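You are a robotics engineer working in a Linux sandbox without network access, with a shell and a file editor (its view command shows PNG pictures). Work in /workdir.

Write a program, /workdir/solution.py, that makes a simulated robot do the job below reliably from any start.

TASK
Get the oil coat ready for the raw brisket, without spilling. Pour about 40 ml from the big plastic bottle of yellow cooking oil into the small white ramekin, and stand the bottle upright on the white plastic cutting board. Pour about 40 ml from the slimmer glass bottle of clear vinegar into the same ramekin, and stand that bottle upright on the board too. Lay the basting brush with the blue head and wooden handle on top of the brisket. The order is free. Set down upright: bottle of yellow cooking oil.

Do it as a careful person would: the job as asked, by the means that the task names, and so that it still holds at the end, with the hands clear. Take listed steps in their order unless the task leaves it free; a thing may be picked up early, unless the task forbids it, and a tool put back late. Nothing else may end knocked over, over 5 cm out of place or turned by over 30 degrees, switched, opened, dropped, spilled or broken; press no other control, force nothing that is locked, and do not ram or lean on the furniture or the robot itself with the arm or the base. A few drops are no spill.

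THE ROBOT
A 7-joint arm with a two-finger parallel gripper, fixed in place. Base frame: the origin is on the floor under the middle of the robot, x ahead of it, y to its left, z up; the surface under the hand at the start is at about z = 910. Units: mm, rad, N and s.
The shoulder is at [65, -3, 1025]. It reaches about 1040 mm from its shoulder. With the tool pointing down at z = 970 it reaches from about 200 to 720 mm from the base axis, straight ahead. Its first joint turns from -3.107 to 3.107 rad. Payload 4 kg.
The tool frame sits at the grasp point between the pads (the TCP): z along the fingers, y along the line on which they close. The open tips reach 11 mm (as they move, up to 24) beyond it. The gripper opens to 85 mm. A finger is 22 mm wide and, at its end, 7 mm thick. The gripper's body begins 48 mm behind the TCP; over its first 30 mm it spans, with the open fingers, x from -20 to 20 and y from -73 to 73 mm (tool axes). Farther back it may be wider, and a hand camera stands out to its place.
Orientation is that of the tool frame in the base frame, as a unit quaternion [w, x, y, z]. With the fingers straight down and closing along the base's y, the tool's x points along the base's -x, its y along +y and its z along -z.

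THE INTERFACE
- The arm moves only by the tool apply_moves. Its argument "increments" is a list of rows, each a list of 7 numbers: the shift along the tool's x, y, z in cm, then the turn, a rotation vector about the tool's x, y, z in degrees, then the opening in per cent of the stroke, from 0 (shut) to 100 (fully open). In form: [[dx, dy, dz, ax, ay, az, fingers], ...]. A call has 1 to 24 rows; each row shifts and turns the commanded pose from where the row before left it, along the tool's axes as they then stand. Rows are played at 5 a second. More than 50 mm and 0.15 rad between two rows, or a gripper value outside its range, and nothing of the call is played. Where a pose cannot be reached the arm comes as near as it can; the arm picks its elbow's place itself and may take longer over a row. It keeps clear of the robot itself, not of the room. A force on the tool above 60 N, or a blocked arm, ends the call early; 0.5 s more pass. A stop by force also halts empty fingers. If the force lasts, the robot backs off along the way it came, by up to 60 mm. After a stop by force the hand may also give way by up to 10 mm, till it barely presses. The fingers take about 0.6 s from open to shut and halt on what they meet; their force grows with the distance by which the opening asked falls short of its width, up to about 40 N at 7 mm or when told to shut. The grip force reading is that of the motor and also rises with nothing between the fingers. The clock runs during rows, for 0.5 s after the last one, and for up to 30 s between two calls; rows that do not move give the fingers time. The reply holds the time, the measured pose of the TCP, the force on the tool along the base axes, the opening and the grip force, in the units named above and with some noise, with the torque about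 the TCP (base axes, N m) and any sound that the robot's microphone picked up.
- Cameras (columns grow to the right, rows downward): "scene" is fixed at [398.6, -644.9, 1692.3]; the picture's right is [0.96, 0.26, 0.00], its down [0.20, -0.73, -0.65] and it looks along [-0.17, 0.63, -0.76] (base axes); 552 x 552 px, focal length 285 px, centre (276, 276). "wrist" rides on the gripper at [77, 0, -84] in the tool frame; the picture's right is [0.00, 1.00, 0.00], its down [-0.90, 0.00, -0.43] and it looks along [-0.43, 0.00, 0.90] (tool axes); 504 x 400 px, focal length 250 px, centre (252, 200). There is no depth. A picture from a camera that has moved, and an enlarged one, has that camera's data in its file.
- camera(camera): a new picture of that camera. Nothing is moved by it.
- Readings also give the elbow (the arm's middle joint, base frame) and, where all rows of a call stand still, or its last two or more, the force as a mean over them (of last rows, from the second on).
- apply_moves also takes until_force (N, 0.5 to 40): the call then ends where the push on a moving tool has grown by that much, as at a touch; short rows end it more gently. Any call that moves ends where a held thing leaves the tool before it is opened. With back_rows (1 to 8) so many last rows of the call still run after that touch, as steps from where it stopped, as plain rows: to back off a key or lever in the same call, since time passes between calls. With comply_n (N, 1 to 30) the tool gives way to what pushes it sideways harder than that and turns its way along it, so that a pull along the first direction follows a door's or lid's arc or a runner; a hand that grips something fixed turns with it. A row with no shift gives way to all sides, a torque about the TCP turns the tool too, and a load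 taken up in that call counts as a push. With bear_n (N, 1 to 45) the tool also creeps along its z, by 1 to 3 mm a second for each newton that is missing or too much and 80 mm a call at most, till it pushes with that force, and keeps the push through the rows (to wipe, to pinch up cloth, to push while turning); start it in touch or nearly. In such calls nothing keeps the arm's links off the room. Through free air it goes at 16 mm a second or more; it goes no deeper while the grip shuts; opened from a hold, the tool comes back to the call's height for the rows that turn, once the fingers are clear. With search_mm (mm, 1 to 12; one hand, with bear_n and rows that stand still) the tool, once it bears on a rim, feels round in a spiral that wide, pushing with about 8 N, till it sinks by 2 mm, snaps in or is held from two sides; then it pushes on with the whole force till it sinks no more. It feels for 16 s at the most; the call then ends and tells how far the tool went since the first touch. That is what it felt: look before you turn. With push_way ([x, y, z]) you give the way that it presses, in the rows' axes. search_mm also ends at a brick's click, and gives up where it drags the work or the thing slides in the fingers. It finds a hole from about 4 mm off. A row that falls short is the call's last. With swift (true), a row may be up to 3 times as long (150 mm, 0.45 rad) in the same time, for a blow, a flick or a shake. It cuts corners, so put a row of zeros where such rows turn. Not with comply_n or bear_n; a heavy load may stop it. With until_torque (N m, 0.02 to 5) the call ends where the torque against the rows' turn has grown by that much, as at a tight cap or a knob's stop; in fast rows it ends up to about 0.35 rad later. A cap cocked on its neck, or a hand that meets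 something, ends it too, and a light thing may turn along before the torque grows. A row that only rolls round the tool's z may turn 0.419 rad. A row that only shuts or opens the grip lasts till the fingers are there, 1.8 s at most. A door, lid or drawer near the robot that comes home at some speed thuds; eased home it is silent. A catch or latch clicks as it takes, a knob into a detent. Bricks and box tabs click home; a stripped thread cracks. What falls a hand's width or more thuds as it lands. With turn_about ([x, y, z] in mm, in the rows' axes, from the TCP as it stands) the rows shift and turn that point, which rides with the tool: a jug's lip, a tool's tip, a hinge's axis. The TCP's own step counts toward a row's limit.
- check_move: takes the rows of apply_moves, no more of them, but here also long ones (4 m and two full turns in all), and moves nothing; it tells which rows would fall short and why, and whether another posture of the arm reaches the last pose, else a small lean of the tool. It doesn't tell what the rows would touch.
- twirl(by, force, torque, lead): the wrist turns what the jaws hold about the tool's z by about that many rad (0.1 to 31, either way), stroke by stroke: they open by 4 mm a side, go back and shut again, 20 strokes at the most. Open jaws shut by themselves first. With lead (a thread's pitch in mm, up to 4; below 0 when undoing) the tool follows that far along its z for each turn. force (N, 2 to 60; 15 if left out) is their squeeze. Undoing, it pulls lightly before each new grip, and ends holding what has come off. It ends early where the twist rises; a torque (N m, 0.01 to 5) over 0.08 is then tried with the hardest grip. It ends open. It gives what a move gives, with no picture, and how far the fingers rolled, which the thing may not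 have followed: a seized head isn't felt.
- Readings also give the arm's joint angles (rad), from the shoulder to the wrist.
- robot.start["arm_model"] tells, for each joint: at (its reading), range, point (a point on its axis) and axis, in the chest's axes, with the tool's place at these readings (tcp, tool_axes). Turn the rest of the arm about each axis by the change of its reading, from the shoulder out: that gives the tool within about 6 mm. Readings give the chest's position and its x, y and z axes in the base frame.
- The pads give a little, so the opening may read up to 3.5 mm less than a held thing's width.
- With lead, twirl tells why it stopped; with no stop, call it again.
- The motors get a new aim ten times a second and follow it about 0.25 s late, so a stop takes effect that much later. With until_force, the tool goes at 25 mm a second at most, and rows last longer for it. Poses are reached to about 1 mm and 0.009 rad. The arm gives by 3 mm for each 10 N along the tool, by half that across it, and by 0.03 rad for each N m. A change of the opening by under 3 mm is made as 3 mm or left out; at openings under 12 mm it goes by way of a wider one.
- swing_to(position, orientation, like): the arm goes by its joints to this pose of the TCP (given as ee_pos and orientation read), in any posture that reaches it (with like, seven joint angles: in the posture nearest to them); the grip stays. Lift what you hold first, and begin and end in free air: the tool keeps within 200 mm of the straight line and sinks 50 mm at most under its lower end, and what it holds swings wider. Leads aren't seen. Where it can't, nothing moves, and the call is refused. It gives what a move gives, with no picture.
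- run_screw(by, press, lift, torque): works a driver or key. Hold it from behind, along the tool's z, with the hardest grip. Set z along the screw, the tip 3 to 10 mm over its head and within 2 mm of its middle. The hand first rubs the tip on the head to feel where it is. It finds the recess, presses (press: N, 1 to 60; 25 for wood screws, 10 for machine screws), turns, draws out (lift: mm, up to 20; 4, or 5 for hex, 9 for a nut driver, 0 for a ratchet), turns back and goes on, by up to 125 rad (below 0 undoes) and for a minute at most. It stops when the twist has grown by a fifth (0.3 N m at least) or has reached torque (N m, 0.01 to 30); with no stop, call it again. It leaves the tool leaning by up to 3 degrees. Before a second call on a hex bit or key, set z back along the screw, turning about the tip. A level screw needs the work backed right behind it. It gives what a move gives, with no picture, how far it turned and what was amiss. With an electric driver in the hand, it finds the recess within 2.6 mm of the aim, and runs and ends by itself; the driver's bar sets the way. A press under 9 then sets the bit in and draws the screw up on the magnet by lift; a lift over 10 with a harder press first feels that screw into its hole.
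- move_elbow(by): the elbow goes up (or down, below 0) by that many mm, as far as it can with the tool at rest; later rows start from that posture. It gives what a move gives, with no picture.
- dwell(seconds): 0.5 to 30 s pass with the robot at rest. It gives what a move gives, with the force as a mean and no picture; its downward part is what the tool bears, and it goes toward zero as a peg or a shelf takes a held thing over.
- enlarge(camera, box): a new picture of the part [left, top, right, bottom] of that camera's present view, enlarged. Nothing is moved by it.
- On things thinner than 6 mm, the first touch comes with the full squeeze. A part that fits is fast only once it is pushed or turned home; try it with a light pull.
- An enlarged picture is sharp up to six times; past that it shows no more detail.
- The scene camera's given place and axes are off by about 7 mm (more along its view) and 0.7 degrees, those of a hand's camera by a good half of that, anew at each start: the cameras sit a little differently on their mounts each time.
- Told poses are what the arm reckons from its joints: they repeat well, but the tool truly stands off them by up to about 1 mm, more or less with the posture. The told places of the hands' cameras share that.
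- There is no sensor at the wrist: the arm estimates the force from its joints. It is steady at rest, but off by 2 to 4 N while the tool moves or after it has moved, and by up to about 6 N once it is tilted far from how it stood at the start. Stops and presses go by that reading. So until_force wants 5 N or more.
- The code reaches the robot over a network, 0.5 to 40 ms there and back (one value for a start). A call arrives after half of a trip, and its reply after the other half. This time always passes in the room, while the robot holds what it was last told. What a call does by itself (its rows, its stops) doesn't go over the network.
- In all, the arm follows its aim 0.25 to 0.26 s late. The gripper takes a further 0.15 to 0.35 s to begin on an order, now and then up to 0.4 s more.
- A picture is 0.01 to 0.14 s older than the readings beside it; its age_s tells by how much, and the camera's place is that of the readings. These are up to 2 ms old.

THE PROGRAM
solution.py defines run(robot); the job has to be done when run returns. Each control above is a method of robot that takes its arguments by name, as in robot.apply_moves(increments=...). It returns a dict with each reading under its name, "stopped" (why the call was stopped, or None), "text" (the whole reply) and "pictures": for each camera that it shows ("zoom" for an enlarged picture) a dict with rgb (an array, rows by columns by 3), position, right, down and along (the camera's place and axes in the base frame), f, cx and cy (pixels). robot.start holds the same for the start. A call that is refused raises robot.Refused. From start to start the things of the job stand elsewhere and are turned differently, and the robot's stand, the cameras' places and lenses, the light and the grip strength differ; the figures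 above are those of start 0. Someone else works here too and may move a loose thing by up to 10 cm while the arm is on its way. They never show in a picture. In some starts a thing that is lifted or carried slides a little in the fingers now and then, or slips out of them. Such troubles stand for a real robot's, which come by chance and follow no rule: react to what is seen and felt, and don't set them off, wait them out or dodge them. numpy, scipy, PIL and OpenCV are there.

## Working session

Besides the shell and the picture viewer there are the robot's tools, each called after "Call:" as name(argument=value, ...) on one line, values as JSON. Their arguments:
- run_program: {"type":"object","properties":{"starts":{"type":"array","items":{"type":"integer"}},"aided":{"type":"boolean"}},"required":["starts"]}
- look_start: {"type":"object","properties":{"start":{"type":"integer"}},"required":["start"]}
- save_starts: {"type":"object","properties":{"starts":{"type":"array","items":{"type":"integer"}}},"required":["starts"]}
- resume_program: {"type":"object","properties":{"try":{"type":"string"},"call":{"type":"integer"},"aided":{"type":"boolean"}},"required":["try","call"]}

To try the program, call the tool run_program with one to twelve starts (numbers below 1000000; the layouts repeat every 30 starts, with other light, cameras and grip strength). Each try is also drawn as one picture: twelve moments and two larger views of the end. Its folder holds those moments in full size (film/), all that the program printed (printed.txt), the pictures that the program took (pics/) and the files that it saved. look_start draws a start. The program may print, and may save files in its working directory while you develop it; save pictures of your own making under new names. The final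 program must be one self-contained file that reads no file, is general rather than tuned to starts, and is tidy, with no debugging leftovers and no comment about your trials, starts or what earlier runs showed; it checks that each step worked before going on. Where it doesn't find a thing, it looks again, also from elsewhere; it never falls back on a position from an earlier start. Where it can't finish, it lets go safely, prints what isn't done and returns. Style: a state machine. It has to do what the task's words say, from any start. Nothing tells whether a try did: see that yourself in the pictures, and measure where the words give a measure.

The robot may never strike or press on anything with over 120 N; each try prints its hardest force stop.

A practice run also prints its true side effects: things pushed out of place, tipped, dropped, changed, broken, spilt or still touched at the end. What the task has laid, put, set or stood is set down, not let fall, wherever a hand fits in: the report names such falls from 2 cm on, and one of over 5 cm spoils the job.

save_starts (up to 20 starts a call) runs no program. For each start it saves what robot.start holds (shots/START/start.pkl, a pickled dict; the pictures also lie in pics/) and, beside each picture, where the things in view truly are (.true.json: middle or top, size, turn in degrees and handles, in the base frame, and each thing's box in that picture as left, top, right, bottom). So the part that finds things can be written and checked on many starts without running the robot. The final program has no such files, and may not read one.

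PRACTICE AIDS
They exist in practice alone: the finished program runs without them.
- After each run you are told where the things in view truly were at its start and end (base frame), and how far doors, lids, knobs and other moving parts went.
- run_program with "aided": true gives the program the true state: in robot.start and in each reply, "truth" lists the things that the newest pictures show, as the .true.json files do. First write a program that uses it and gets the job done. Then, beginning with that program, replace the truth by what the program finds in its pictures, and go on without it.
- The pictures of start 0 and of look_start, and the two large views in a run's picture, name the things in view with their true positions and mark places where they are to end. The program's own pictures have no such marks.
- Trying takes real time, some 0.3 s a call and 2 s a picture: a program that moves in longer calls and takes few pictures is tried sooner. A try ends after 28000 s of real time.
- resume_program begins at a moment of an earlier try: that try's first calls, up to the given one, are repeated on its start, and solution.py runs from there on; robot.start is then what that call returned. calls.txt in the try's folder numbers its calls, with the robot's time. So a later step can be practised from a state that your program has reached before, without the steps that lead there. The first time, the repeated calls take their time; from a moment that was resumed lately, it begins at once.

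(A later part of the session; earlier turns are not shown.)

View /workdir/dev/m.png

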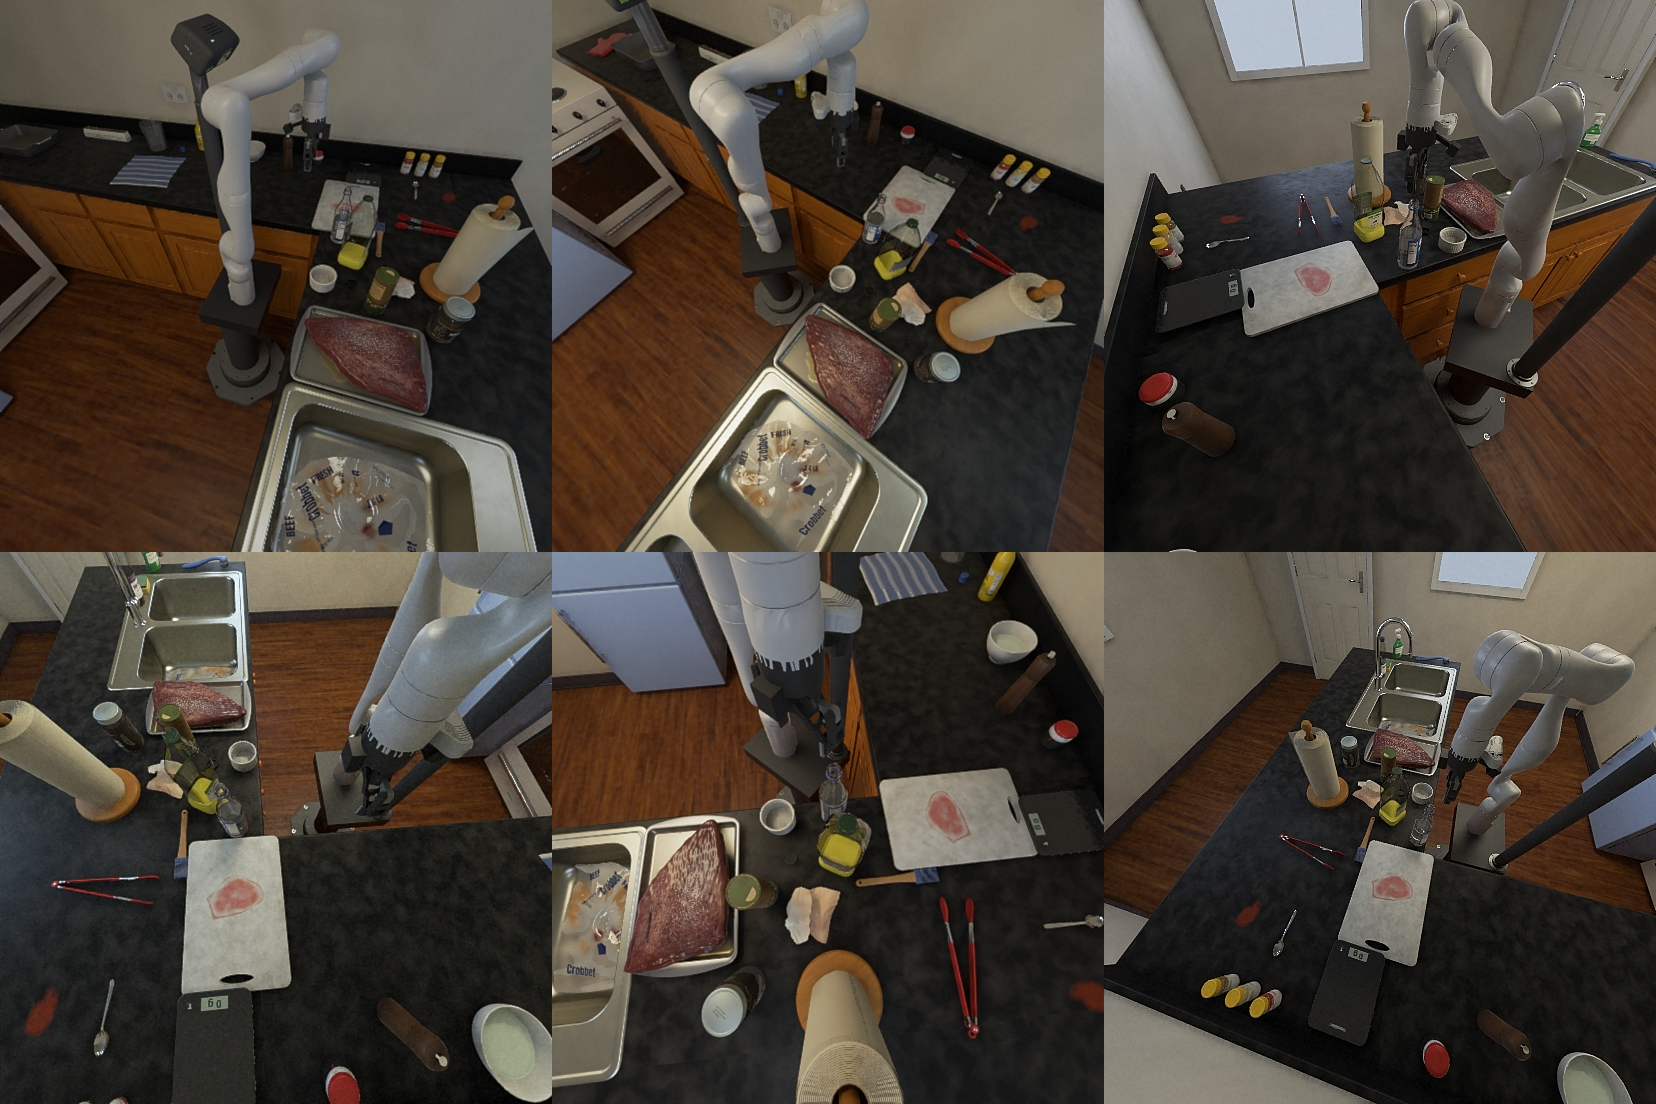

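```bash
cd /workdir; python3 -c "
from PIL import Image
im=Image.new('RGB',(504*3,400*3))
for i,s in enumerate([0,1,2,3,4,5,13,21,28]):
    im.paste(Image.open(f'shots/{s}/pics/000_wrist.png'),((i%3)*504,(i//3)*400))
im.save('dev/m.png')
import json
for s in (15,22,21):
  for c in ('scene','wrist'):
    for t in json.load(open(f'shots/{s}/pics/000_{c}.true.json'))['things']: print(s,c,t)
"
```

```text
15 scene {'name': 'bottle of cooking oil', 'centre': [426.0, 161.0, 1053.0], 'size': [95.0, 95.0, 286.0], 'yaw': 60.0, 'tilt': 0, 'foot_top_z': [910.0, 1196.0], 'box': [210, 209, 244, 276]}
15 scene {'name': 'rub bowl', 'centre': [321.0, 9.0, 933.0], 'size': [90.0, 88.0, 46.0], 'yaw': 157.0, 'tilt': 0, 'foot_top_z': [910.0, 956.0], 'box': [198, 287, 225, 314]}
15 scene {'name': 'meat board', 'top': [350.0, 490.0, 921.0], 'size': [350.0, 234.0], 'yaw': 90.0}
15 scene {'name': 'bottle of vinegar', 'centre': [306.0, 176.0, 1026.0], 'size': [66.0, 66.0, 233.0], 'yaw': -157.0, 'tilt': 0, 'foot_top_z': [910.0, 1143.0], 'box': [182, 227, 211, 278]}
15 scene {'name': 'basting brush', 'centre': [500.0, 300.0, 916.0], 'size': [206.0, 36.0, 11.0], 'yaw': 90.0, 'tilt': 0, 'foot_top_z': [910.0, 921.0], 'handles': [[500.0, 262.0, 915.0]], 'box': [233, 224, 249, 257]}
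15 scene {'name': 'raw beef brisket', 'centre': [485.0, -221.0, 932.0], 'corners': [[310.0, -199.0, 931.0], [613.0, -341.0, 943.0], [603.0, -140.0, 933.0], [312.0, -160.0, 928.0]], 'top_z': 955.0, 'box': [212, 311, 333, 380]}
15 scene {'name': 'salt dial', 'centre': [499.0, -41.0, 1066.0], 'handles': [[509.0, -24.0, 1066.0]], 'moves': 'turns', 'axis': [0.0, 0.0, 1.0], 'pivot': [500.0, -40.0, 1067.0], 'now': 0.0, 'shut_open': [-90.0, 120.0], 'box': [251, 270, 270, 285]}
15 scene {'name': 'plastic board', 'centre': [350.0, 490.0, 915.0], 'size': [380.0, 260.0, 11.0], 'yaw': 90.0, 'tilt': 0, 'foot_top_z': [910.0, 921.0], 'box': [172, 194, 236, 255]}
15 scene {'name': 'green oil cap', 'centre': [417.0, 32.0, 916.0], 'size': [37.0, 36.0, 12.0], 'yaw': 90.0, 'tilt': 180, 'foot_top_z': [910.0, 922.0], 'box': [232, 287, 241, 296]}
15 scene {'name': 'used paper towel', 'centre': [561.0, 64.0, 923.0], 'corners': [[498.0, 39.0, 916.0], [612.0, 24.0, 914.0], [631.0, 102.0, 910.0], [516.0, 150.0, 911.0]], 'top_z': 956.0, 'own_corners': [[516.0, 150.0, 911.0], [504.0, 71.0, 938.0], [614.0, 62.0, 936.0], [631.0, 102.0, 910.0]], 'lies_open': 0.61, 'box': [252, 264, 286, 285]}
15 scene {'name': 'salt canister', 'centre': [500.0, -40.0, 989.0], 'size': [65.0, 65.0, 158.0], 'yaw': 90.0, 'tilt': 0, 'foot_top_z': [910.0, 1068.0], 'box': [250, 269, 271, 309]}
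15 scene {'name': 'roll of paper towels', 'centre': [742.0, 120.0, 1069.0], 'size': [112.0, 112.0, 279.0], 'yaw': 90.0, 'tilt': 0, 'foot_top_z': [930.0, 1209.0], 'box': [297, 188, 331, 209]}
15 scene {'name': 'paper towel on the roll', 'centre': [741.0, 93.0, 1066.0], 'corners': [[693.0, 85.0, 1201.0], [837.0, 109.0, 1200.0], [837.0, 109.0, 1200.0], [693.0, 149.0, 939.0]], 'top_z': 1201.0, 'own_corners': [[817.0, 130.0, 930.0], [837.0, 109.0, 1200.0], [693.0, 148.0, 1201.0], [693.0, 149.0, 930.0]], 'lies_open': 0.05, 'box': [292, 197, 340, 265]}
15 scene {'name': 'paper towel on the roll', 'centre': [761.0, 134.0, 1067.0], 'corners': [[693.0, 148.0, 1201.0], [747.0, 64.0, 950.0], [796.0, 104.0, 932.0], [758.0, 177.0, 1201.0]], 'top_z': 1204.0, 'own_corners': [[694.0, 149.0, 930.0], [693.0, 148.0, 1201.0], [752.0, 65.0, 1204.0], [747.0, 64.0, 933.0]], 'lies_open': 0.03}
15 scene {'name': 'tongs', 'centre': [692.0, 397.0, 925.0], 'size': [269.0, 45.0, 30.0], 'yaw': 172.0, 'tilt': 0, 'foot_top_z': [910.0, 940.0], 'handles': [[725.0, 407.0, 925.0]], 'box': [248, 212, 296, 225]}
15 scene {'name': 'wooden towel holder', 'centre': [742.0, 120.0, 1089.0], 'size': [190.0, 190.0, 358.0], 'yaw': 115.0, 'tilt': 0, 'foot_top_z': [910.0, 1268.0], 'box': [283, 180, 327, 273]}
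15 wrist {'name': 'bottle of cooking oil', 'centre': [426.0, 161.0, 1053.0], 'size': [95.0, 95.0, 286.0], 'yaw': 60.0, 'tilt': 0, 'foot_top_z': [910.0, 1196.0], 'box': [40, 138, 223, 396]}
15 wrist {'name': 'rub bowl', 'centre': [321.0, 9.0, 933.0], 'size': [90.0, 88.0, 46.0], 'yaw': 157.0, 'tilt': 0, 'foot_top_z': [910.0, 956.0], 'box': [0, 56, 89, 140]}
15 wrist {'name': 'meat board', 'top': [350.0, 490.0, 921.0], 'size': [350.0, 234.0], 'yaw': 90.0}
15 wrist {'name': 'bottle of vinegar', 'centre': [306.0, 176.0, 1026.0], 'size': [66.0, 66.0, 233.0], 'yaw': -157.0, 'tilt': 0, 'foot_top_z': [910.0, 1143.0], 'box': [34, 40, 213, 130]}
15 wrist {'name': 'basting brush', 'centre': [500.0, 300.0, 916.0], 'size': [206.0, 36.0, 11.0], 'yaw': 90.0, 'tilt': 0, 'foot_top_z': [910.0, 921.0], 'handles': [[500.0, 262.0, 915.0]], 'box': [211, 209, 344, 230]}
15 wrist {'name': 'raw beef brisket', 'centre': [485.0, -221.0, 932.0], 'corners': [[310.0, -199.0, 931.0], [613.0, -341.0, 943.0], [603.0, -140.0, 933.0], [312.0, -160.0, 928.0]], 'top_z': 955.0, 'box': [0, 204, 11, 232]}
15 wrist {'name': 'salt dial', 'centre': [499.0, -41.0, 1066.0], 'handles': [[509.0, -24.0, 1066.0]], 'moves': 'turns', 'axis': [0.0, 0.0, 1.0], 'pivot': [500.0, -40.0, 1067.0], 'now': 0.0, 'shut_open': [-90.0, 120.0]}
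15 wrist {'name': 'plastic board', 'centre': [350.0, 490.0, 915.0], 'size': [380.0, 260.0, 11.0], 'yaw': 90.0, 'tilt': 0, 'foot_top_z': [910.0, 921.0], 'box': [279, 0, 504, 209]}
15 wrist {'name': 'green oil cap', 'centre': [417.0, 32.0, 916.0], 'size': [37.0, 36.0, 12.0], 'yaw': 90.0, 'tilt': 180, 'foot_top_z': [910.0, 922.0], 'box': [82, 157, 111, 182]}
15 wrist {'name': 'used paper towel', 'centre': [561.0, 64.0, 923.0], 'corners': [[498.0, 39.0, 916.0], [612.0, 24.0, 914.0], [631.0, 102.0, 910.0], [516.0, 150.0, 911.0]], 'top_z': 956.0, 'own_corners': [[516.0, 150.0, 911.0], [504.0, 71.0, 938.0], [614.0, 62.0, 936.0], [631.0, 102.0, 910.0]], 'lies_open': 0.61, 'box': [105, 218, 170, 271]}
15 wrist {'name': 'salt canister', 'centre': [500.0, -40.0, 989.0], 'size': [65.0, 65.0, 158.0], 'yaw': 90.0, 'tilt': 0, 'foot_top_z': [910.0, 1068.0], 'box': [0, 199, 90, 307]}
15 wrist {'name': 'roll of paper towels', 'centre': [742.0, 120.0, 1069.0], 'size': [112.0, 112.0, 279.0], 'yaw': 90.0, 'tilt': 0, 'foot_top_z': [930.0, 1209.0], 'box': [175, 313, 194, 383]}
15 wrist {'name': 'paper towel on the roll', 'centre': [741.0, 93.0, 1066.0], 'corners': [[693.0, 85.0, 1201.0], [837.0, 109.0, 1200.0], [837.0, 109.0, 1200.0], [693.0, 149.0, 939.0]], 'top_z': 1201.0, 'own_corners': [[817.0, 130.0, 930.0], [837.0, 109.0, 1200.0], [693.0, 148.0, 1201.0], [693.0, 149.0, 930.0]], 'lies_open': 0.05, 'box': [137, 309, 193, 399]}
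15 wrist {'name': 'paper towel on the roll', 'centre': [761.0, 134.0, 1067.0], 'corners': [[693.0, 148.0, 1201.0], [747.0, 64.0, 950.0], [796.0, 104.0, 932.0], [758.0, 177.0, 1201.0]], 'top_z': 1204.0, 'own_corners': [[694.0, 149.0, 930.0], [693.0, 148.0, 1201.0], [752.0, 65.0, 1204.0], [747.0, 64.0, 933.0]], 'lies_open': 0.03, 'box': [176, 312, 210, 382]}
15 wrist {'name': 'tongs', 'centre': [692.0, 397.0, 925.0], 'size': [269.0, 45.0, 30.0], 'yaw': 172.0, 'tilt': 0, 'foot_top_z': [910.0, 940.0], 'handles': [[725.0, 407.0, 925.0]], 'box': [310, 250, 336, 361]}
15 wrist {'name': 'wooden towel holder', 'centre': [742.0, 120.0, 1089.0], 'size': [190.0, 190.0, 358.0], 'yaw': 115.0, 'tilt': 0, 'foot_top_z': [910.0, 1268.0], 'box': [142, 287, 231, 354]}
22 scene {'name': 'bottle of cooking oil', 'centre': [426.0, 211.0, 1053.0], 'size': [95.0, 95.0, 286.0], 'yaw': 60.0, 'tilt': 0, 'foot_top_z': [910.0, 1196.0], 'box': [280, 184, 317, 259]}
22 scene {'name': 'rub bowl', 'centre': [330.0, 100.0, 933.0], 'size': [90.0, 88.0, 46.0], 'yaw': 90.0, 'tilt': 0, 'foot_top_z': [910.0, 956.0], 'box': [321, 230, 348, 256]}
22 scene {'name': 'meat board', 'top': [350.0, 540.0, 921.0], 'size': [350.0, 234.0], 'yaw': 90.0}
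22 scene {'name': 'bottle of vinegar', 'centre': [294.0, 253.0, 1026.0], 'size': [66.0, 66.0, 233.0], 'yaw': 17.0, 'tilt': 0, 'foot_top_z': [910.0, 1143.0], 'box': [303, 241, 334, 287]}
22 scene {'name': 'basting brush', 'centre': [500.0, 350.0, 916.0], 'size': [206.0, 36.0, 11.0], 'yaw': 90.0, 'tilt': 0, 'foot_top_z': [910.0, 921.0], 'handles': [[500.0, 312.0, 915.0]], 'box': [228, 240, 275, 279]}
22 scene {'name': 'raw beef brisket', 'centre': [485.0, -171.0, 932.0], 'corners': [[310.0, -149.0, 931.0], [613.0, -291.0, 943.0], [603.0, -90.0, 933.0], [312.0, -110.0, 928.0]], 'top_z': 955.0, 'box': [320, 149, 379, 217]}
22 scene {'name': 'salt dial', 'centre': [499.0, 9.0, 1066.0], 'handles': [[509.0, 26.0, 1066.0]], 'moves': 'turns', 'axis': [0.0, 0.0, 1.0], 'pivot': [500.0, 10.0, 1067.0], 'now': 0.0, 'shut_open': [-90.0, 120.0], 'box': [315, 169, 332, 182]}
22 scene {'name': 'salt canister', 'centre': [500.0, 10.0, 989.0], 'size': [65.0, 65.0, 158.0], 'yaw': 90.0, 'tilt': 0, 'foot_top_z': [910.0, 1068.0], 'box': [307, 168, 333, 214]}
22 scene {'name': 'green oil cap', 'centre': [417.0, 82.0, 916.0], 'size': [37.0, 36.0, 12.0], 'yaw': 90.0, 'tilt': 180, 'foot_top_z': [910.0, 922.0], 'box': [314, 224, 323, 234]}
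22 scene {'name': 'used paper towel', 'centre': [561.0, 114.0, 923.0], 'corners': [[498.0, 89.0, 916.0], [612.0, 74.0, 914.0], [631.0, 152.0, 910.0], [516.0, 200.0, 911.0]], 'top_z': 956.0, 'own_corners': [[516.0, 200.0, 911.0], [504.0, 121.0, 938.0], [614.0, 112.0, 936.0], [631.0, 152.0, 910.0]], 'lies_open': 0.61, 'box': [269, 197, 301, 232]}
22 scene {'name': 'grey baking sheet', 'centre': [467.0, -178.0, 919.0], 'size': [254.0, 386.0, 18.0], 'yaw': 89.0, 'tilt': 0, 'foot_top_z': [910.0, 928.0], 'box': [303, 154, 401, 225]}
22 scene {'name': 'pepper lid', 'centre': [698.0, -34.0, 1039.0], 'size': [74.0, 73.0, 17.0], 'yaw': 55.0, 'tilt': 0, 'foot_top_z': [1030.0, 1047.0], 'box': [281, 140, 300, 157]}
22 scene {'name': 'jar of black pepper', 'centre': [698.0, -34.0, 977.0], 'size': [79.0, 79.0, 134.0], 'yaw': 55.0, 'tilt': 0, 'foot_top_z': [910.0, 1044.0], 'box': [280, 152, 300, 183]}
22 scene {'name': 'paper towel on the roll', 'centre': [741.0, 143.0, 1066.0], 'corners': [[693.0, 135.0, 1201.0], [837.0, 159.0, 1200.0], [837.0, 159.0, 1200.0], [693.0, 199.0, 939.0]], 'top_z': 1201.0, 'own_corners': [[817.0, 180.0, 930.0], [837.0, 159.0, 1200.0], [693.0, 198.0, 1201.0], [693.0, 199.0, 930.0]], 'lies_open': 0.05, 'box': [217, 103, 262, 202]}
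22 scene {'name': 'roll of paper towels', 'centre': [742.0, 170.0, 1069.0], 'size': [112.0, 112.0, 279.0], 'yaw': 90.0, 'tilt': 0, 'foot_top_z': [930.0, 1209.0], 'box': [213, 103, 253, 202]}
22 scene {'name': 'paper towel on the roll', 'centre': [761.0, 184.0, 1067.0], 'corners': [[693.0, 198.0, 1201.0], [747.0, 114.0, 950.0], [796.0, 154.0, 932.0], [758.0, 227.0, 1201.0]], 'top_z': 1204.0, 'own_corners': [[694.0, 199.0, 930.0], [693.0, 198.0, 1201.0], [752.0, 115.0, 1204.0], [747.0, 114.0, 933.0]], 'lies_open': 0.03, 'box': [212, 118, 250, 203]}
22 wrist {'name': 'bottle of cooking oil', 'centre': [426.0, 211.0, 1053.0], 'size': [95.0, 95.0, 286.0], 'yaw': 60.0, 'tilt': 0, 'foot_top_z': [910.0, 1196.0], 'box': [350, 139, 504, 323]}
22 wrist {'name': 'rub bowl', 'centre': [330.0, 100.0, 933.0], 'size': [90.0, 88.0, 46.0], 'yaw': 90.0, 'tilt': 0, 'foot_top_z': [910.0, 956.0], 'box': [285, 64, 368, 148]}
22 wrist {'name': 'meat board', 'top': [350.0, 540.0, 921.0], 'size': [350.0, 234.0], 'yaw': 90.0}
22 wrist {'name': 'bottle of vinegar', 'centre': [294.0, 253.0, 1026.0], 'size': [66.0, 66.0, 233.0], 'yaw': 17.0, 'tilt': 0, 'foot_top_z': [910.0, 1143.0], 'box': [419, 33, 504, 112]}
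22 wrist {'name': 'basting brush', 'centre': [500.0, 350.0, 916.0], 'size': [206.0, 36.0, 11.0], 'yaw': 90.0, 'tilt': 0, 'foot_top_z': [910.0, 921.0], 'handles': [[500.0, 312.0, 915.0]], 'box': [396, 212, 504, 233]}
22 wrist {'name': 'raw beef brisket', 'centre': [485.0, -171.0, 932.0], 'corners': [[310.0, -149.0, 931.0], [613.0, -291.0, 943.0], [603.0, -90.0, 933.0], [312.0, -110.0, 928.0]], 'top_z': 955.0, 'box': [48, 71, 197, 299]}
22 wrist {'name': 'salt dial', 'centre': [499.0, 9.0, 1066.0], 'handles': [[509.0, 26.0, 1066.0]], 'moves': 'turns', 'axis': [0.0, 0.0, 1.0], 'pivot': [500.0, 10.0, 1067.0], 'now': 0.0, 'shut_open': [-90.0, 120.0], 'box': [219, 273, 277, 316]}
22 wrist {'name': 'salt canister', 'centre': [500.0, 10.0, 989.0], 'size': [65.0, 65.0, 158.0], 'yaw': 90.0, 'tilt': 0, 'foot_top_z': [910.0, 1068.0], 'box': [215, 201, 280, 319]}
22 wrist {'name': 'green oil cap', 'centre': [417.0, 82.0, 916.0], 'size': [37.0, 36.0, 12.0], 'yaw': 90.0, 'tilt': 180, 'foot_top_z': [910.0, 922.0], 'box': [286, 158, 313, 184]}
22 wrist {'name': 'used paper towel', 'centre': [561.0, 114.0, 923.0], 'corners': [[498.0, 89.0, 916.0], [612.0, 74.0, 914.0], [631.0, 152.0, 910.0], [516.0, 200.0, 911.0]], 'top_z': 956.0, 'own_corners': [[516.0, 200.0, 911.0], [504.0, 121.0, 938.0], [614.0, 112.0, 936.0], [631.0, 152.0, 910.0]], 'lies_open': 0.61, 'box': [280, 219, 366, 287]}
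22 wrist {'name': 'grey baking sheet', 'centre': [467.0, -178.0, 919.0], 'size': [254.0, 386.0, 18.0], 'yaw': 89.0, 'tilt': 0, 'foot_top_z': [910.0, 928.0], 'box': [0, 54, 213, 301]}
22 wrist {'name': 'pepper lid', 'centre': [698.0, -34.0, 1039.0], 'size': [74.0, 73.0, 17.0], 'yaw': 55.0, 'tilt': 0, 'foot_top_z': [1030.0, 1047.0], 'box': [193, 360, 244, 395]}
22 wrist {'name': 'jar of black pepper', 'centre': [698.0, -34.0, 977.0], 'size': [79.0, 79.0, 134.0], 'yaw': 55.0, 'tilt': 0, 'foot_top_z': [910.0, 1044.0], 'box': [195, 297, 247, 373]}
22 wrist {'name': 'paper towel on the roll', 'centre': [741.0, 143.0, 1066.0], 'corners': [[693.0, 135.0, 1201.0], [837.0, 159.0, 1200.0], [837.0, 159.0, 1200.0], [693.0, 199.0, 939.0]], 'top_z': 1201.0, 'own_corners': [[817.0, 180.0, 930.0], [837.0, 159.0, 1200.0], [693.0, 198.0, 1201.0], [693.0, 199.0, 930.0]], 'lies_open': 0.05, 'box': [302, 313, 385, 400]}
22 wrist {'name': 'roll of paper towels', 'centre': [742.0, 170.0, 1069.0], 'size': [112.0, 112.0, 279.0], 'yaw': 90.0, 'tilt': 0, 'foot_top_z': [930.0, 1209.0], 'box': [354, 322, 384, 391]}
22 wrist {'name': 'paper towel on the roll', 'centre': [761.0, 184.0, 1067.0], 'corners': [[693.0, 198.0, 1201.0], [747.0, 114.0, 950.0], [796.0, 154.0, 932.0], [758.0, 227.0, 1201.0]], 'top_z': 1204.0, 'own_corners': [[694.0, 199.0, 930.0], [693.0, 198.0, 1201.0], [752.0, 115.0, 1204.0], [747.0, 114.0, 933.0]], 'lies_open': 0.03, 'box': [351, 316, 388, 393]}
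21 scene {'name': 'bottle of cooking oil', 'centre': [309.0, 392.0, 1053.0], 'size': [95.0, 95.0, 286.0], 'yaw': 92.0, 'tilt': 0, 'foot_top_z': [910.0, 1196.0], 'box': [177, 207, 213, 275]}
21 scene {'name': 'rub bowl', 'centre': [313.0, 229.0, 933.0], 'size': [90.0, 88.0, 46.0], 'yaw': 116.0, 'tilt': 0, 'foot_top_z': [910.0, 956.0], 'box': [204, 272, 228, 294]}
21 scene {'name': 'meat board', 'top': [350.0, 740.0, 921.0], 'size': [350.0, 234.0], 'yaw': 90.0}
21 scene {'name': 'bottle of vinegar', 'centre': [568.0, 494.0, 1026.0], 'size': [66.0, 66.0, 233.0], 'yaw': 1.0, 'tilt': 0, 'foot_top_z': [910.0, 1143.0], 'box': [230, 197, 245, 245]}
21 scene {'name': 'basting brush', 'centre': [500.0, 550.0, 916.0], 'size': [206.0, 36.0, 11.0], 'yaw': 90.0, 'tilt': 0, 'foot_top_z': [910.0, 921.0], 'handles': [[500.0, 512.0, 915.0]], 'box': [211, 232, 233, 250]}
21 scene {'name': 'raw beef brisket', 'centre': [485.0, 29.0, 932.0], 'corners': [[310.0, 51.0, 931.0], [613.0, -91.0, 943.0], [603.0, 110.0, 933.0], [311.0, 90.0, 928.0]], 'top_z': 955.0, 'box': [230, 269, 335, 314]}
21 scene {'name': 'salt dial', 'centre': [499.0, 209.0, 1066.0], 'handles': [[509.0, 226.0, 1066.0]], 'moves': 'turns', 'axis': [0.0, 0.0, 1.0], 'pivot': [500.0, 210.0, 1067.0], 'now': 0.0, 'shut_open': [-90.0, 120.0], 'box': [250, 238, 265, 245]}
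21 scene {'name': 'salt canister', 'centre': [500.0, 210.0, 989.0], 'size': [65.0, 65.0, 158.0], 'yaw': 90.0, 'tilt': 0, 'foot_top_z': [910.0, 1068.0], 'box': [249, 237, 266, 277]}
21 scene {'name': 'green oil cap', 'centre': [417.0, 282.0, 916.0], 'size': [37.0, 36.0, 12.0], 'yaw': 90.0, 'tilt': 180, 'foot_top_z': [910.0, 922.0], 'box': [229, 267, 238, 274]}
21 scene {'name': 'grey baking sheet', 'centre': [467.0, 22.0, 919.0], 'size': [254.0, 386.0, 18.0], 'yaw': 89.0, 'tilt': 0, 'foot_top_z': [910.0, 928.0], 'box': [224, 266, 334, 340]}
21 scene {'name': 'used paper towel', 'centre': [560.0, 314.0, 923.0], 'corners': [[498.0, 289.0, 916.0], [612.0, 274.0, 914.0], [631.0, 352.0, 910.0], [516.0, 400.0, 911.0]], 'top_z': 956.0, 'own_corners': [[516.0, 400.0, 911.0], [504.0, 321.0, 938.0], [614.0, 312.0, 936.0], [631.0, 352.0, 910.0]], 'lies_open': 0.61, 'box': [240, 250, 271, 264]}
21 scene {'name': 'pepper lid', 'centre': [697.0, 166.0, 1039.0], 'size': [74.0, 73.0, 17.0], 'yaw': 55.0, 'tilt': 0, 'foot_top_z': [1030.0, 1047.0], 'box': [292, 232, 310, 243]}
21 scene {'name': 'jar of black pepper', 'centre': [697.0, 166.0, 977.0], 'size': [79.0, 79.0, 134.0], 'yaw': 55.0, 'tilt': 0, 'foot_top_z': [910.0, 1044.0], 'box': [291, 239, 310, 266]}
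21 scene {'name': 'utensil drawer', 'centre': [492.0, 190.0, 758.0], 'handles': [[261.0, 190.0, 774.0]], 'moves': 'slides', 'axis': [-1.0, 0.0, 0.0], 'now': 0.0, 'shut_open': [0.0, 385.0], 'box': [198, 289, 255, 368]}
21 wrist {'name': 'bottle of cooking oil', 'centre': [309.0, 392.0, 1053.0], 'size': [95.0, 95.0, 286.0], 'yaw': 92.0, 'tilt': 0, 'foot_top_z': [910.0, 1196.0], 'box': [388, 78, 504, 209]}
21 wrist {'name': 'rub bowl', 'centre': [313.0, 229.0, 933.0], 'size': [90.0, 88.0, 46.0], 'yaw': 116.0, 'tilt': 0, 'foot_top_z': [910.0, 956.0], 'box': [265, 85, 345, 167]}
21 wrist {'name': 'meat board', 'top': [350.0, 740.0, 921.0], 'size': [350.0, 234.0], 'yaw': 90.0}
21 wrist {'name': 'bottle of vinegar', 'centre': [568.0, 494.0, 1026.0], 'size': [66.0, 66.0, 233.0], 'yaw': 1.0, 'tilt': 0, 'foot_top_z': [910.0, 1143.0], 'box': [420, 260, 504, 366]}
21 wrist {'name': 'basting brush', 'centre': [500.0, 550.0, 916.0], 'size': [206.0, 36.0, 11.0], 'yaw': 90.0, 'tilt': 0, 'foot_top_z': [910.0, 921.0], 'handles': [[500.0, 512.0, 915.0]], 'box': [422, 237, 504, 249]}
21 wrist {'name': 'raw beef brisket', 'centre': [485.0, 29.0, 932.0], 'corners': [[310.0, 51.0, 931.0], [613.0, -91.0, 943.0], [603.0, 110.0, 933.0], [311.0, 90.0, 928.0]], 'top_z': 955.0, 'box': [82, 107, 226, 319]}
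21 wrist {'name': 'salt dial', 'centre': [499.0, 209.0, 1066.0], 'handles': [[509.0, 226.0, 1066.0]], 'moves': 'turns', 'axis': [0.0, 0.0, 1.0], 'pivot': [500.0, 210.0, 1067.0], 'now': 0.0, 'shut_open': [-90.0, 120.0], 'box': [264, 310, 320, 348]}
21 wrist {'name': 'salt canister', 'centre': [500.0, 210.0, 989.0], 'size': [65.0, 65.0, 158.0], 'yaw': 90.0, 'tilt': 0, 'foot_top_z': [910.0, 1068.0], 'box': [257, 225, 324, 351]}
21 wrist {'name': 'green oil cap', 'centre': [417.0, 282.0, 916.0], 'size': [37.0, 36.0, 12.0], 'yaw': 90.0, 'tilt': 180, 'foot_top_z': [910.0, 922.0], 'box': [316, 184, 343, 210]}
21 wrist {'name': 'grey baking sheet', 'centre': [467.0, 22.0, 919.0], 'size': [254.0, 386.0, 18.0], 'yaw': 89.0, 'tilt': 0, 'foot_top_z': [910.0, 928.0], 'box': [29, 91, 239, 321]}
21 wrist {'name': 'used paper towel', 'centre': [560.0, 314.0, 923.0], 'corners': [[498.0, 289.0, 916.0], [612.0, 274.0, 914.0], [631.0, 352.0, 910.0], [516.0, 400.0, 911.0]], 'top_z': 956.0, 'own_corners': [[516.0, 400.0, 911.0], [504.0, 321.0, 938.0], [614.0, 312.0, 936.0], [631.0, 352.0, 910.0]], 'lies_open': 0.61, 'box': [309, 242, 392, 307]}
21 wrist {'name': 'pepper lid', 'centre': [697.0, 166.0, 1039.0], 'size': [74.0, 73.0, 17.0], 'yaw': 55.0, 'tilt': 0, 'foot_top_z': [1030.0, 1047.0], 'box': [227, 382, 275, 400]}
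21 wrist {'name': 'jar of black pepper', 'centre': [697.0, 166.0, 977.0], 'size': [79.0, 79.0, 134.0], 'yaw': 55.0, 'tilt': 0, 'foot_top_z': [910.0, 1044.0], 'box': [226, 313, 276, 392]}
21 wrist {'name': 'utensil drawer', 'centre': [492.0, 190.0, 758.0], 'handles': [[261.0, 190.0, 774.0]], 'moves': 'slides', 'axis': [-1.0, 0.0, 0.0], 'now': 0.0, 'shut_open': [0.0, 385.0], 'box': [254, 75, 273, 77]}
```

View /workdir/dev/m.png

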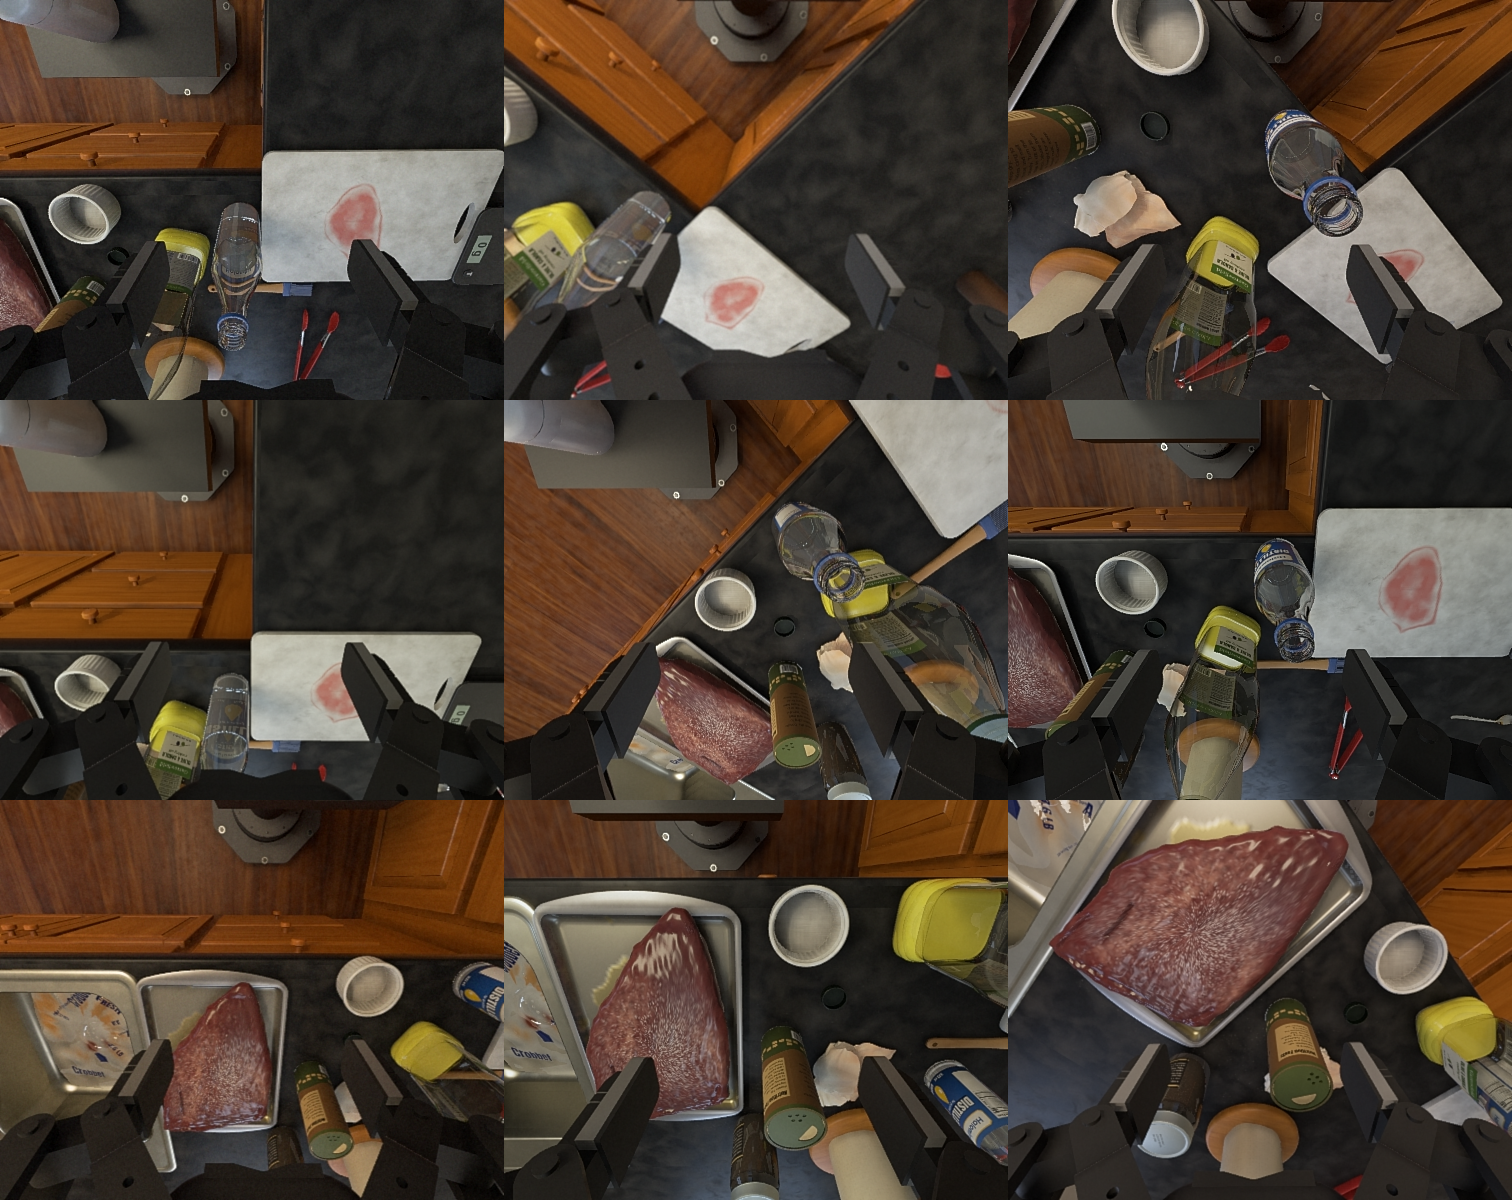

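```bash
cd /workdir; cat > dev/base.py <<'E'
import numpy as np, cv2, time
from scipy.spatial.transform import Rotation as Rot
def R_of(q): return Rot.from_quat([q[1],q[2],q[3],q[0]]).as_matrix()
def quat(R):
    q=Rot.from_matrix(R).as_quat(); return [float(q[3]),float(q[0]),float(q[1]),float(q[2])]
def rv(v): return Rot.from_rotvec(v).as_matrix()
def unit(v): v=np.asarray(v,float); return v/np.linalg.norm(v)
def side_R(az,pitch,flip=False):
    z=np.array([np.cos(az)*np.cos(pitch),np.sin(az)*np.cos(pitch),-np.sin(pitch)])
    x=np.array([np.cos(az)*np.sin(pitch),np.sin(az)*np.sin(pitch),np.cos(pitch)])
    if flip: x=-x
    return np.column_stack([x,np.cross(z,x),z])
CAM=np.array([77,0,-84.])
class A:
    def __init__(s,robot):
        s.r=robot; s.last=robot.start; s.grip=100; s.sync()
    def sync(s):
        s.p=np.array(s.last['ee_pos']); s.R=R_of(s.last['orientation'])
    def rows(s,poses,step=40,ang=0.12):
        rows=[];p,R=s.p,s.R
        for (p1,R1) in poses:
            w=Rot.from_matrix(R.T@R1).as_rotvec()
            n=max(1,int(np.ceil(max(np.linalg.norm(p1-p)/step,np.linalg.norm(w)/ang))))
            d=(p1-p)/n
            for i in range(n):
                rows.append([*map(float,R.T@d/10),*map(float,np.degrees(w/n)),float(s.grip)])
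                R=R@rv(w/n)
            p,R=np.array(p1,float),R1
        return rows,p,R
    def go(s,poses,step=40,ang=0.12,**kw):
        rows,p,R=s.rows(poses,step,ang)
        for i in range(0,len(rows),24):
            s.last=s.r.apply_moves(increments=rows[i:i+24],**kw)
            if s.last['stopped']:
                print('stopped',s.last['stopped']); s.sync(); return s.last
        s.p,s.R=p,R
        return s.last
    def err(s):
        return np.round(np.array(s.last['ee_pos'])-s.p,1),np.round(np.degrees(Rot.from_matrix(R_of(s.last['orientation'])@s.R.T).as_rotvec()),2)
    def swing(s,p,R,like=None):
        kw={} if like is None else {'like':[float(x) for x in like]}
        s.last=s.r.swing_to(position=[float(x) for x in p],orientation=quat(R),**kw); s.p=np.array(p,float); s.R=R
        return s.last
    def fingers(s,g,n=1):
        s.grip=g; s.last=s.r.apply_moves(increments=[[0,0,0,0,0,0,float(g)]]*n); return s.last
def proj(pic,P):
    d=np.asarray(P,float)-pic['position']; z=d@pic['along']
    return np.stack([pic['cx']+pic['f']*(d@pic['right'])/z,pic['cy']+pic['f']*(d@pic['down'])/z],-1)
E
cat dev/base.py > solution.py; cat >> solution.py <<'E'
def run(robot):
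    a=A(robot)
    print([k for k in robot.start], [m for m in dir(robot) if not m.startswith('_')])
    T={t['name']:t for t in robot.start['truth']}
    t0=time.time()
    r=a.go([(a.p+[0,0,130],a.R)]); print(r['text'],list(r),list(r.get('pictures',{})),a.err(),time.time()-t0)
    r=a.go([(a.p+[-100,150,0],a.R)]); print(a.err())
    R=side_R(np.radians(-35),np.radians(90),True)
    r=a.go([(a.p,R)]); print(a.err(),r['joint angles'])
    R=side_R(np.radians(-35),np.radians(25),True)
    print(robot.check_move(increments=[[0,0,0,0,60,0,100]]))
    for p in ([170,380,1130],):
        r=a.swing(p,R); print(r['text'],a.err())
        pic=robot.camera(camera='wrist')['pictures']['wrist']
        for n in ('bottle of cooking oil','bottle of vinegar'):
            c=np.array(T[n]['centre']); 
            for dz in (0,-90,90):
                u,v=proj(pic,c+[0,0,dz]); h=150 if dz==0 else 55
                box=[int(max(0,u-h)),int(max(0,v-h)),int(min(504,u+h)),int(min(400,v+h))]
                z=robot.enlarge(camera='wrist',box=box)
                print(box,z['text'],{k:(v if k!='rgb' else v.shape) for k,v in z['pictures']['zoom'].items()})
    pic=robot.camera(camera='scene')['pictures']['scene']
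    u,v=proj(pic,T['rub bowl']['centre'])
    z=robot.enlarge(camera='scene',box=[int(u-30),int(v-30),int(u+30),int(v+30)]);print({k:(v if k!='rgb' else v.shape) for k,v in z['pictures']['zoom'].items()})
    print(robot.dwell(seconds=2)['text'])
    print(robot.dwell(seconds=2)['text'])
E
```

```text
(no output)
```

Call:
run_program(starts=[0], aided=true)

```text
start 0: the program ran to its end; ended at 13 s after 16 calls; force stops 0; side effects: none; picture: runs/003_start0/film.png
truly, at the start (base frame, mm): bottle of cooking oil middle [455.0, 155.0, 1053.0], turned -104.0 degrees; rub bowl middle [366.0, 14.0, 933.0], turned 98.0 degrees; meat board top [400.0, 490.0, 921.0], turned 90.0 degrees; bottle of vinegar middle [390.0, 263.0, 1026.0], turned 90.0 degrees; basting brush middle [550.0, 300.0, 916.0], turned 90.0 degrees; raw beef brisket middle [535.0, -221.0, 932.0]; plastic board middle [400.0, 490.0, 915.0], turned 90.0 degrees; green oil cap middle [467.0, 32.0, 916.0], turned 90.0 degrees
truly, at the end (base frame, mm): bottle of cooking oil middle [455.0, 155.0, 1053.0], turned -104.0 degrees; rub bowl middle [366.0, 14.0, 933.0], turned 98.0 degrees; meat board top [400.0, 490.0, 921.0], turned 90.0 degrees; bottle of vinegar middle [390.0, 263.0, 1026.0], turned 90.0 degrees; basting brush middle [550.0, 300.0, 916.0], turned 90.0 degrees; raw beef brisket middle [535.0, -221.0, 932.0]; plastic board middle [400.0, 490.0, 915.0], turned 90.0 degrees; head of the pepper mill middle [50.0, 750.0, 1053.0], turned to -0.0 degrees (shut 0.0, open 3600.0); corner drawer middle [75.0, 556.0, 758.0], slid to 0.0 (shut 0.0, open 425.0); empty pepper mill middle [50.0, 750.0, 969.0], turned 90.0 degrees
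truly, parts that move: head of the pepper mill turns from 0 (shut) to 3600 (open) degrees: -0 at the start, -0 to -0 on the way, -0 at the end; corner drawer slides from 0 (shut) to 425 (open) mm: 0 at the start, 0 to 0 on the way, 0 at the end
n': array([-0.0048,  0.0034,  1.    ]), 'along': array([ 0.8167, -0.5771,  0.0059]), 'f': 907.1, 'cx': 288.4, 'cy': 461.8, 'age_s': 0.045, 'rgb': (400, 504, 3)}
[187, 168, 297, 278] 3.64 times; it has an f, cx and cy of its own {'position': array([  79.3,  442.5, 1096.4]), 'right': array([ 0.5772,  0.8166, -0.    ]), 'down': array([-0.0048,  0.0034,  1.    ]), 'along': array([ 0.8166, -0.5772,  0.0059]), 'f': 907.1, 'cx': 288.4, 'cy': 116.4, 'age_s': 0.042, 'rgb': (400, 504, 3)}
[124, 0, 424, 299] 1.34 times; it has an f, cx and cy of its own {'position': array([  79.3,  442.5, 1096.4]), 'right': array([ 0.5773,  0.8166, -0.    ]), 'down': array([-0.0048,  0.0034,  1.    ]), 'along': array([ 0.8166, -0.5772,  0.0059]), 'f': 333.7, 'cx': 222.6, 'cy': 267.6, 'age_s': 0.028, 'rgb': (400, 504, 3)}
[219, 31, 329, 141] 3.64 times; it has an f, cx and cy of its own {'position': array([  79.4,  442.5, 1096.4]), 'right': array([ 0.5774,  0.8165, -0.    ]), 'down': array([-0.0048,  0.0034,  1.    ]), 'along': array([ 0.8165, -0.5774,  0.0059]), 'f': 907.1, 'cx': 172.0, 'cy': 614.5, 'age_s': 0.045, 'rgb': (400, 504, 3)}
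[219, 157, 329, 267] 3.64 times; it has an f, cx and cy of its own {'position': array([  79.4,  442.5, 1096.4]), 'right': array([ 0.5775,  0.8164, -0.    ]), 'down': array([-0.0048,  0.0034,  1.    ]), 'along': array([ 0.8164, -0.5774,  0.0059]), 'f': 907.1, 'cx': 172.0, 'cy': 156.4, 'age_s': 0.042, 'rgb': (400, 504, 3)}
{'position': array([ 398.6, -644.9, 1692.3]), 'right': array([0.965 , 0.2624, 0.    ]), 'down': array([ 0.1986, -0.7305, -0.6534]), 'along': array([-0.1715,  0.6305, -0.757 ]), 'f': 2620.5, 'cx': -92.0, 'cy': 257.6, 'age_s': 0.041, 'rgb': (552, 552, 3)}
t: 10.3
ee_pos: [169.9, 379.9, 1130.4]
orientation: [0.512, 0.255, 0.804, -0.162]
force: [-0.4, 0.2, 0.9]
mean force: [-0.35, 0.04, 0.79]
torque: [-0.17, -0.04, -0.07]
finger_gap: 85.2
gripper_force: 0.1
joint angles: [2.304, 0.84, 1.107, 1.258, 0.351, 1.808, 1.328]
elbow: [-145.1, 241.9, 1300.9]
chest position: [0.0, -0.1, 1024.7]
chest axes: [[1.0, 0.0, 0.0], [0.0, 1.0, 0.0], [0.0, 0.0, 1.0]]
t: 12.9
ee_pos: [169.9, 379.9, 1130.4]
orientation: [0.512, 0.255, 0.804, -0.162]
force: [-0.2, 0.0, 0.8]
mean force: [-0.32, 0.03, 0.79]
torque: [-0.17, -0.04, -0.06]
finger_gap: 85.2
gripper_force: 0.1
joint angles: [2.304, 0.84, 1.107, 1.258, 0.351, 1.808, 1.328]
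elbow: [-145.1, 241.9, 1300.9]
chest position: [0.0, -0.1, 1024.7]
chest axes: [[1.0, 0.0, 0.0], [0.0, 1.0, 0.0], [0.0, 0.0, 1.0]]
```

```bash
cd /workdir; ls runs/003_start0 runs/003_start0/pics; cat runs/003_start0/calls.txt | cut -c1-200; head -c 3000 runs/003_start0/printed.txt
cat > dev/mont.py <<'E'
import sys
from PIL import Image
def mont(files,cols=3,out='/workdir/dev/m.png',scale=1):
    ims=[Image.open(f).convert('RGB') if isinstance(f,str) else Image.fromarray(f) for f in files]
    ims=[i.resize((int(i.width*scale),int(i.height*scale)),Image.LANCZOS) for i in ims]
    w=max(i.width for i in ims);h=max(i.height for i in ims)
    m=Image.new('RGB',(w*cols,h*((len(ims)+cols-1)//cols)))
    for k,i in enumerate(ims): m.paste(i,((k%cols)*w,(k//cols)*h))
    m.save(out)
if __name__=='__main__': mont(sys.argv[3:],int(sys.argv[1]),scale=float(sys.argv[2]))
E
python3 dev/mont.py 3 1 runs/003_start0/pics/*zoom*.png
```

```text
runs/003_start0:
calls.txt
film
film.png
pics
printed.txt
solution.py

runs/003_start0/pics:
000_scene.json
000_scene.png
000_wrist.json
000_wrist.png
007_wrist.json
007_wrist.png
008_zoom.json
008_zoom.png
009_zoom.json
009_zoom.png
010_zoom.json
010_zoom.png
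011_zoom.json
011_zoom.png
012_zoom.json
012_zoom.png
013_zoom.json
013_zoom.png
014_scene.json
014_scene.png
015_zoom.json
015_zoom.png
1 1.3 s apply_moves
2 2.2 s apply_moves
3 3.9 s apply_moves
4 3.9 s check_move
5 7.5 s swing_to
6 7.5 s camera
7 7.6 s enlarge
8 7.6 s enlarge
9 7.6 s enlarge
10 7.6 s enlarge
11 7.7 s enlarge
12 7.7 s enlarge
13 7.8 s camera
14 7.8 s enlarge
15 10.3 s dwell
16 12.9 s dwell
['stopped', 'text', 't', 'ee_pos', 'orientation', 'force', 'torque', 'finger_gap', 'gripper_force', 'joint angles', 'elbow', 'chest position', 'chest axes', 'truth', 'pictures', 'arm_model'] ['Refused', 'start']
t: 1.3
ee_pos: [245.6, 285.1, 1278.4]
orientation: [0.002, 0.0, 1.0, 0.004]
force: [-1.0, 0.1, -1.1]
torque: [0.01, 0.02, 0.12]
finger_gap: 85.2
gripper_force: 0.1
joint angles: [0.979, 0.143, -0.014, 0.942, 0.002, 2.049, 2.15]
elbow: [97.8, 46.9, 1440.9]
out of reach, approached as far as the arm can: row 3 (row 3: joint 6 at its end (1 is at the shoulder); short by 31.0 mm and 0.0 rad)
joints allow a turn about the tool's z of: [5.236, -0.873]
chest position: [0.0, -0.1, 1024.7]
chest axes: [[1.0, 0.0, 0.0], [0.0, 1.0, 0.0], [0.0, 0.0, 1.0]] ['stopped', 'text', 't', 'ee_pos', 'orientation', 'force', 'torque', 'finger_gap', 'gripper_force', 'joint angles', 'elbow', 'out of reach, approached as far as the arm can', "joints allow a turn about the tool's z of", 'chest position', 'chest axes', 'truth', 'pictures'] [] (array([ -0.5,   0.5, -63.4]), array([ 0.34, -0.23, -0.  ])) 2.0278656482696533
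(array([  65.9, -100.6,  -65.3]), array([ 0.57, -0.57, -0.  ]))
(array([  66.5, -100.3,  -65.8]), array([ 0.73, -0.35,  0.09])) [1.134, 0.208, -0.009, 0.869, 0.003, 2.053, 1.391]
{'stopped': None, 'text': 'every row is in reach', 'every row is in reach': '', 'truth': [{'name': 'bottle of cooking oil', 'centre': [455.0, 155.0, 1053.0], 'size': [95.0, 95.0, 286.0], 'yaw': -104.0, 'tilt': 0, 'foot_top_z': [910.0, 1196.0]}, {'name': 'rub bowl', 'centre': [366.0, 14.0, 933.0], 'size': [90.0, 88.0, 46.0], 'yaw': 98.0, 'tilt': 0, 'foot_top_z': [910.0, 956.0]}, {'name': 'meat board', 'top': [400.0, 490.0, 921.0], 'size': [350.0, 234.0], 'yaw': 90.0}, {'name': 'bottle of vinegar', 'centre': [390.0, 263.0, 1026.0], 'size': [66.0, 66.0, 233.0], 'yaw': 90.0, 'tilt': 0, 'foot_top_z': [910.0, 1143.0]}, {'name': 'basting brush', 'centre': [550.0, 300.0, 916.0], 'size': [206.0, 36.0, 11.0], 'yaw': 90.0, 'tilt': 0, 'foot_top_z': [910.0, 921.0], 'handles': [[550.0, 261.0, 915.0]]}, {'name': 'raw beef brisket', 'centre': [535.0, -221.0, 932.0], 'corners': [[360.0, -199.0, 931.0], [663.0, -341.0, 943.0], [653.0, -140.0, 933.0], [361.0, -160.0, 928.0]], 'top_z': 955.0}, {'name': 'plastic board', 'centre': [400.0, 490.0, 915.0], 'size': [380.0, 260.0, 11.0], 'yaw': 90.0, 'tilt': 0, 'foot_top_z': [910.0, 921.0]}], 'pictures': {}}
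t: 7.5
ee_pos: [169.6, 379.9, 1130.5]
orientation: [0.512, 0.255, 0.805, -0.162]
force: [-0.3, 0.2, 0.7]
torque: [-0.17, -0.05, -0.07]
finger_gap: 85.2
gripper_force: 0.0
joint angles: [2.306, 0.84, 1.108, 1.26, 0.351, 1.806, 1.328]
elbow: [-146.0, 241.1, 1301.8]
chest position: [0.0, -0.1, 1024.7]
chest axes: [[1.0, 0.0, 0.0], [0.0, 1.0, 0.0], [0.0, 0.0, 1.0]] (array([-0.4, -0.1,  0.5]), array([ 0.07,  0.06, -0.14]))
[92, 25, 392, 325] 1.33 times; it has an f, cx and cy of its own {'position': array([  79.2,  442.5, 1096.4]), 'right': array([ 5.7
```

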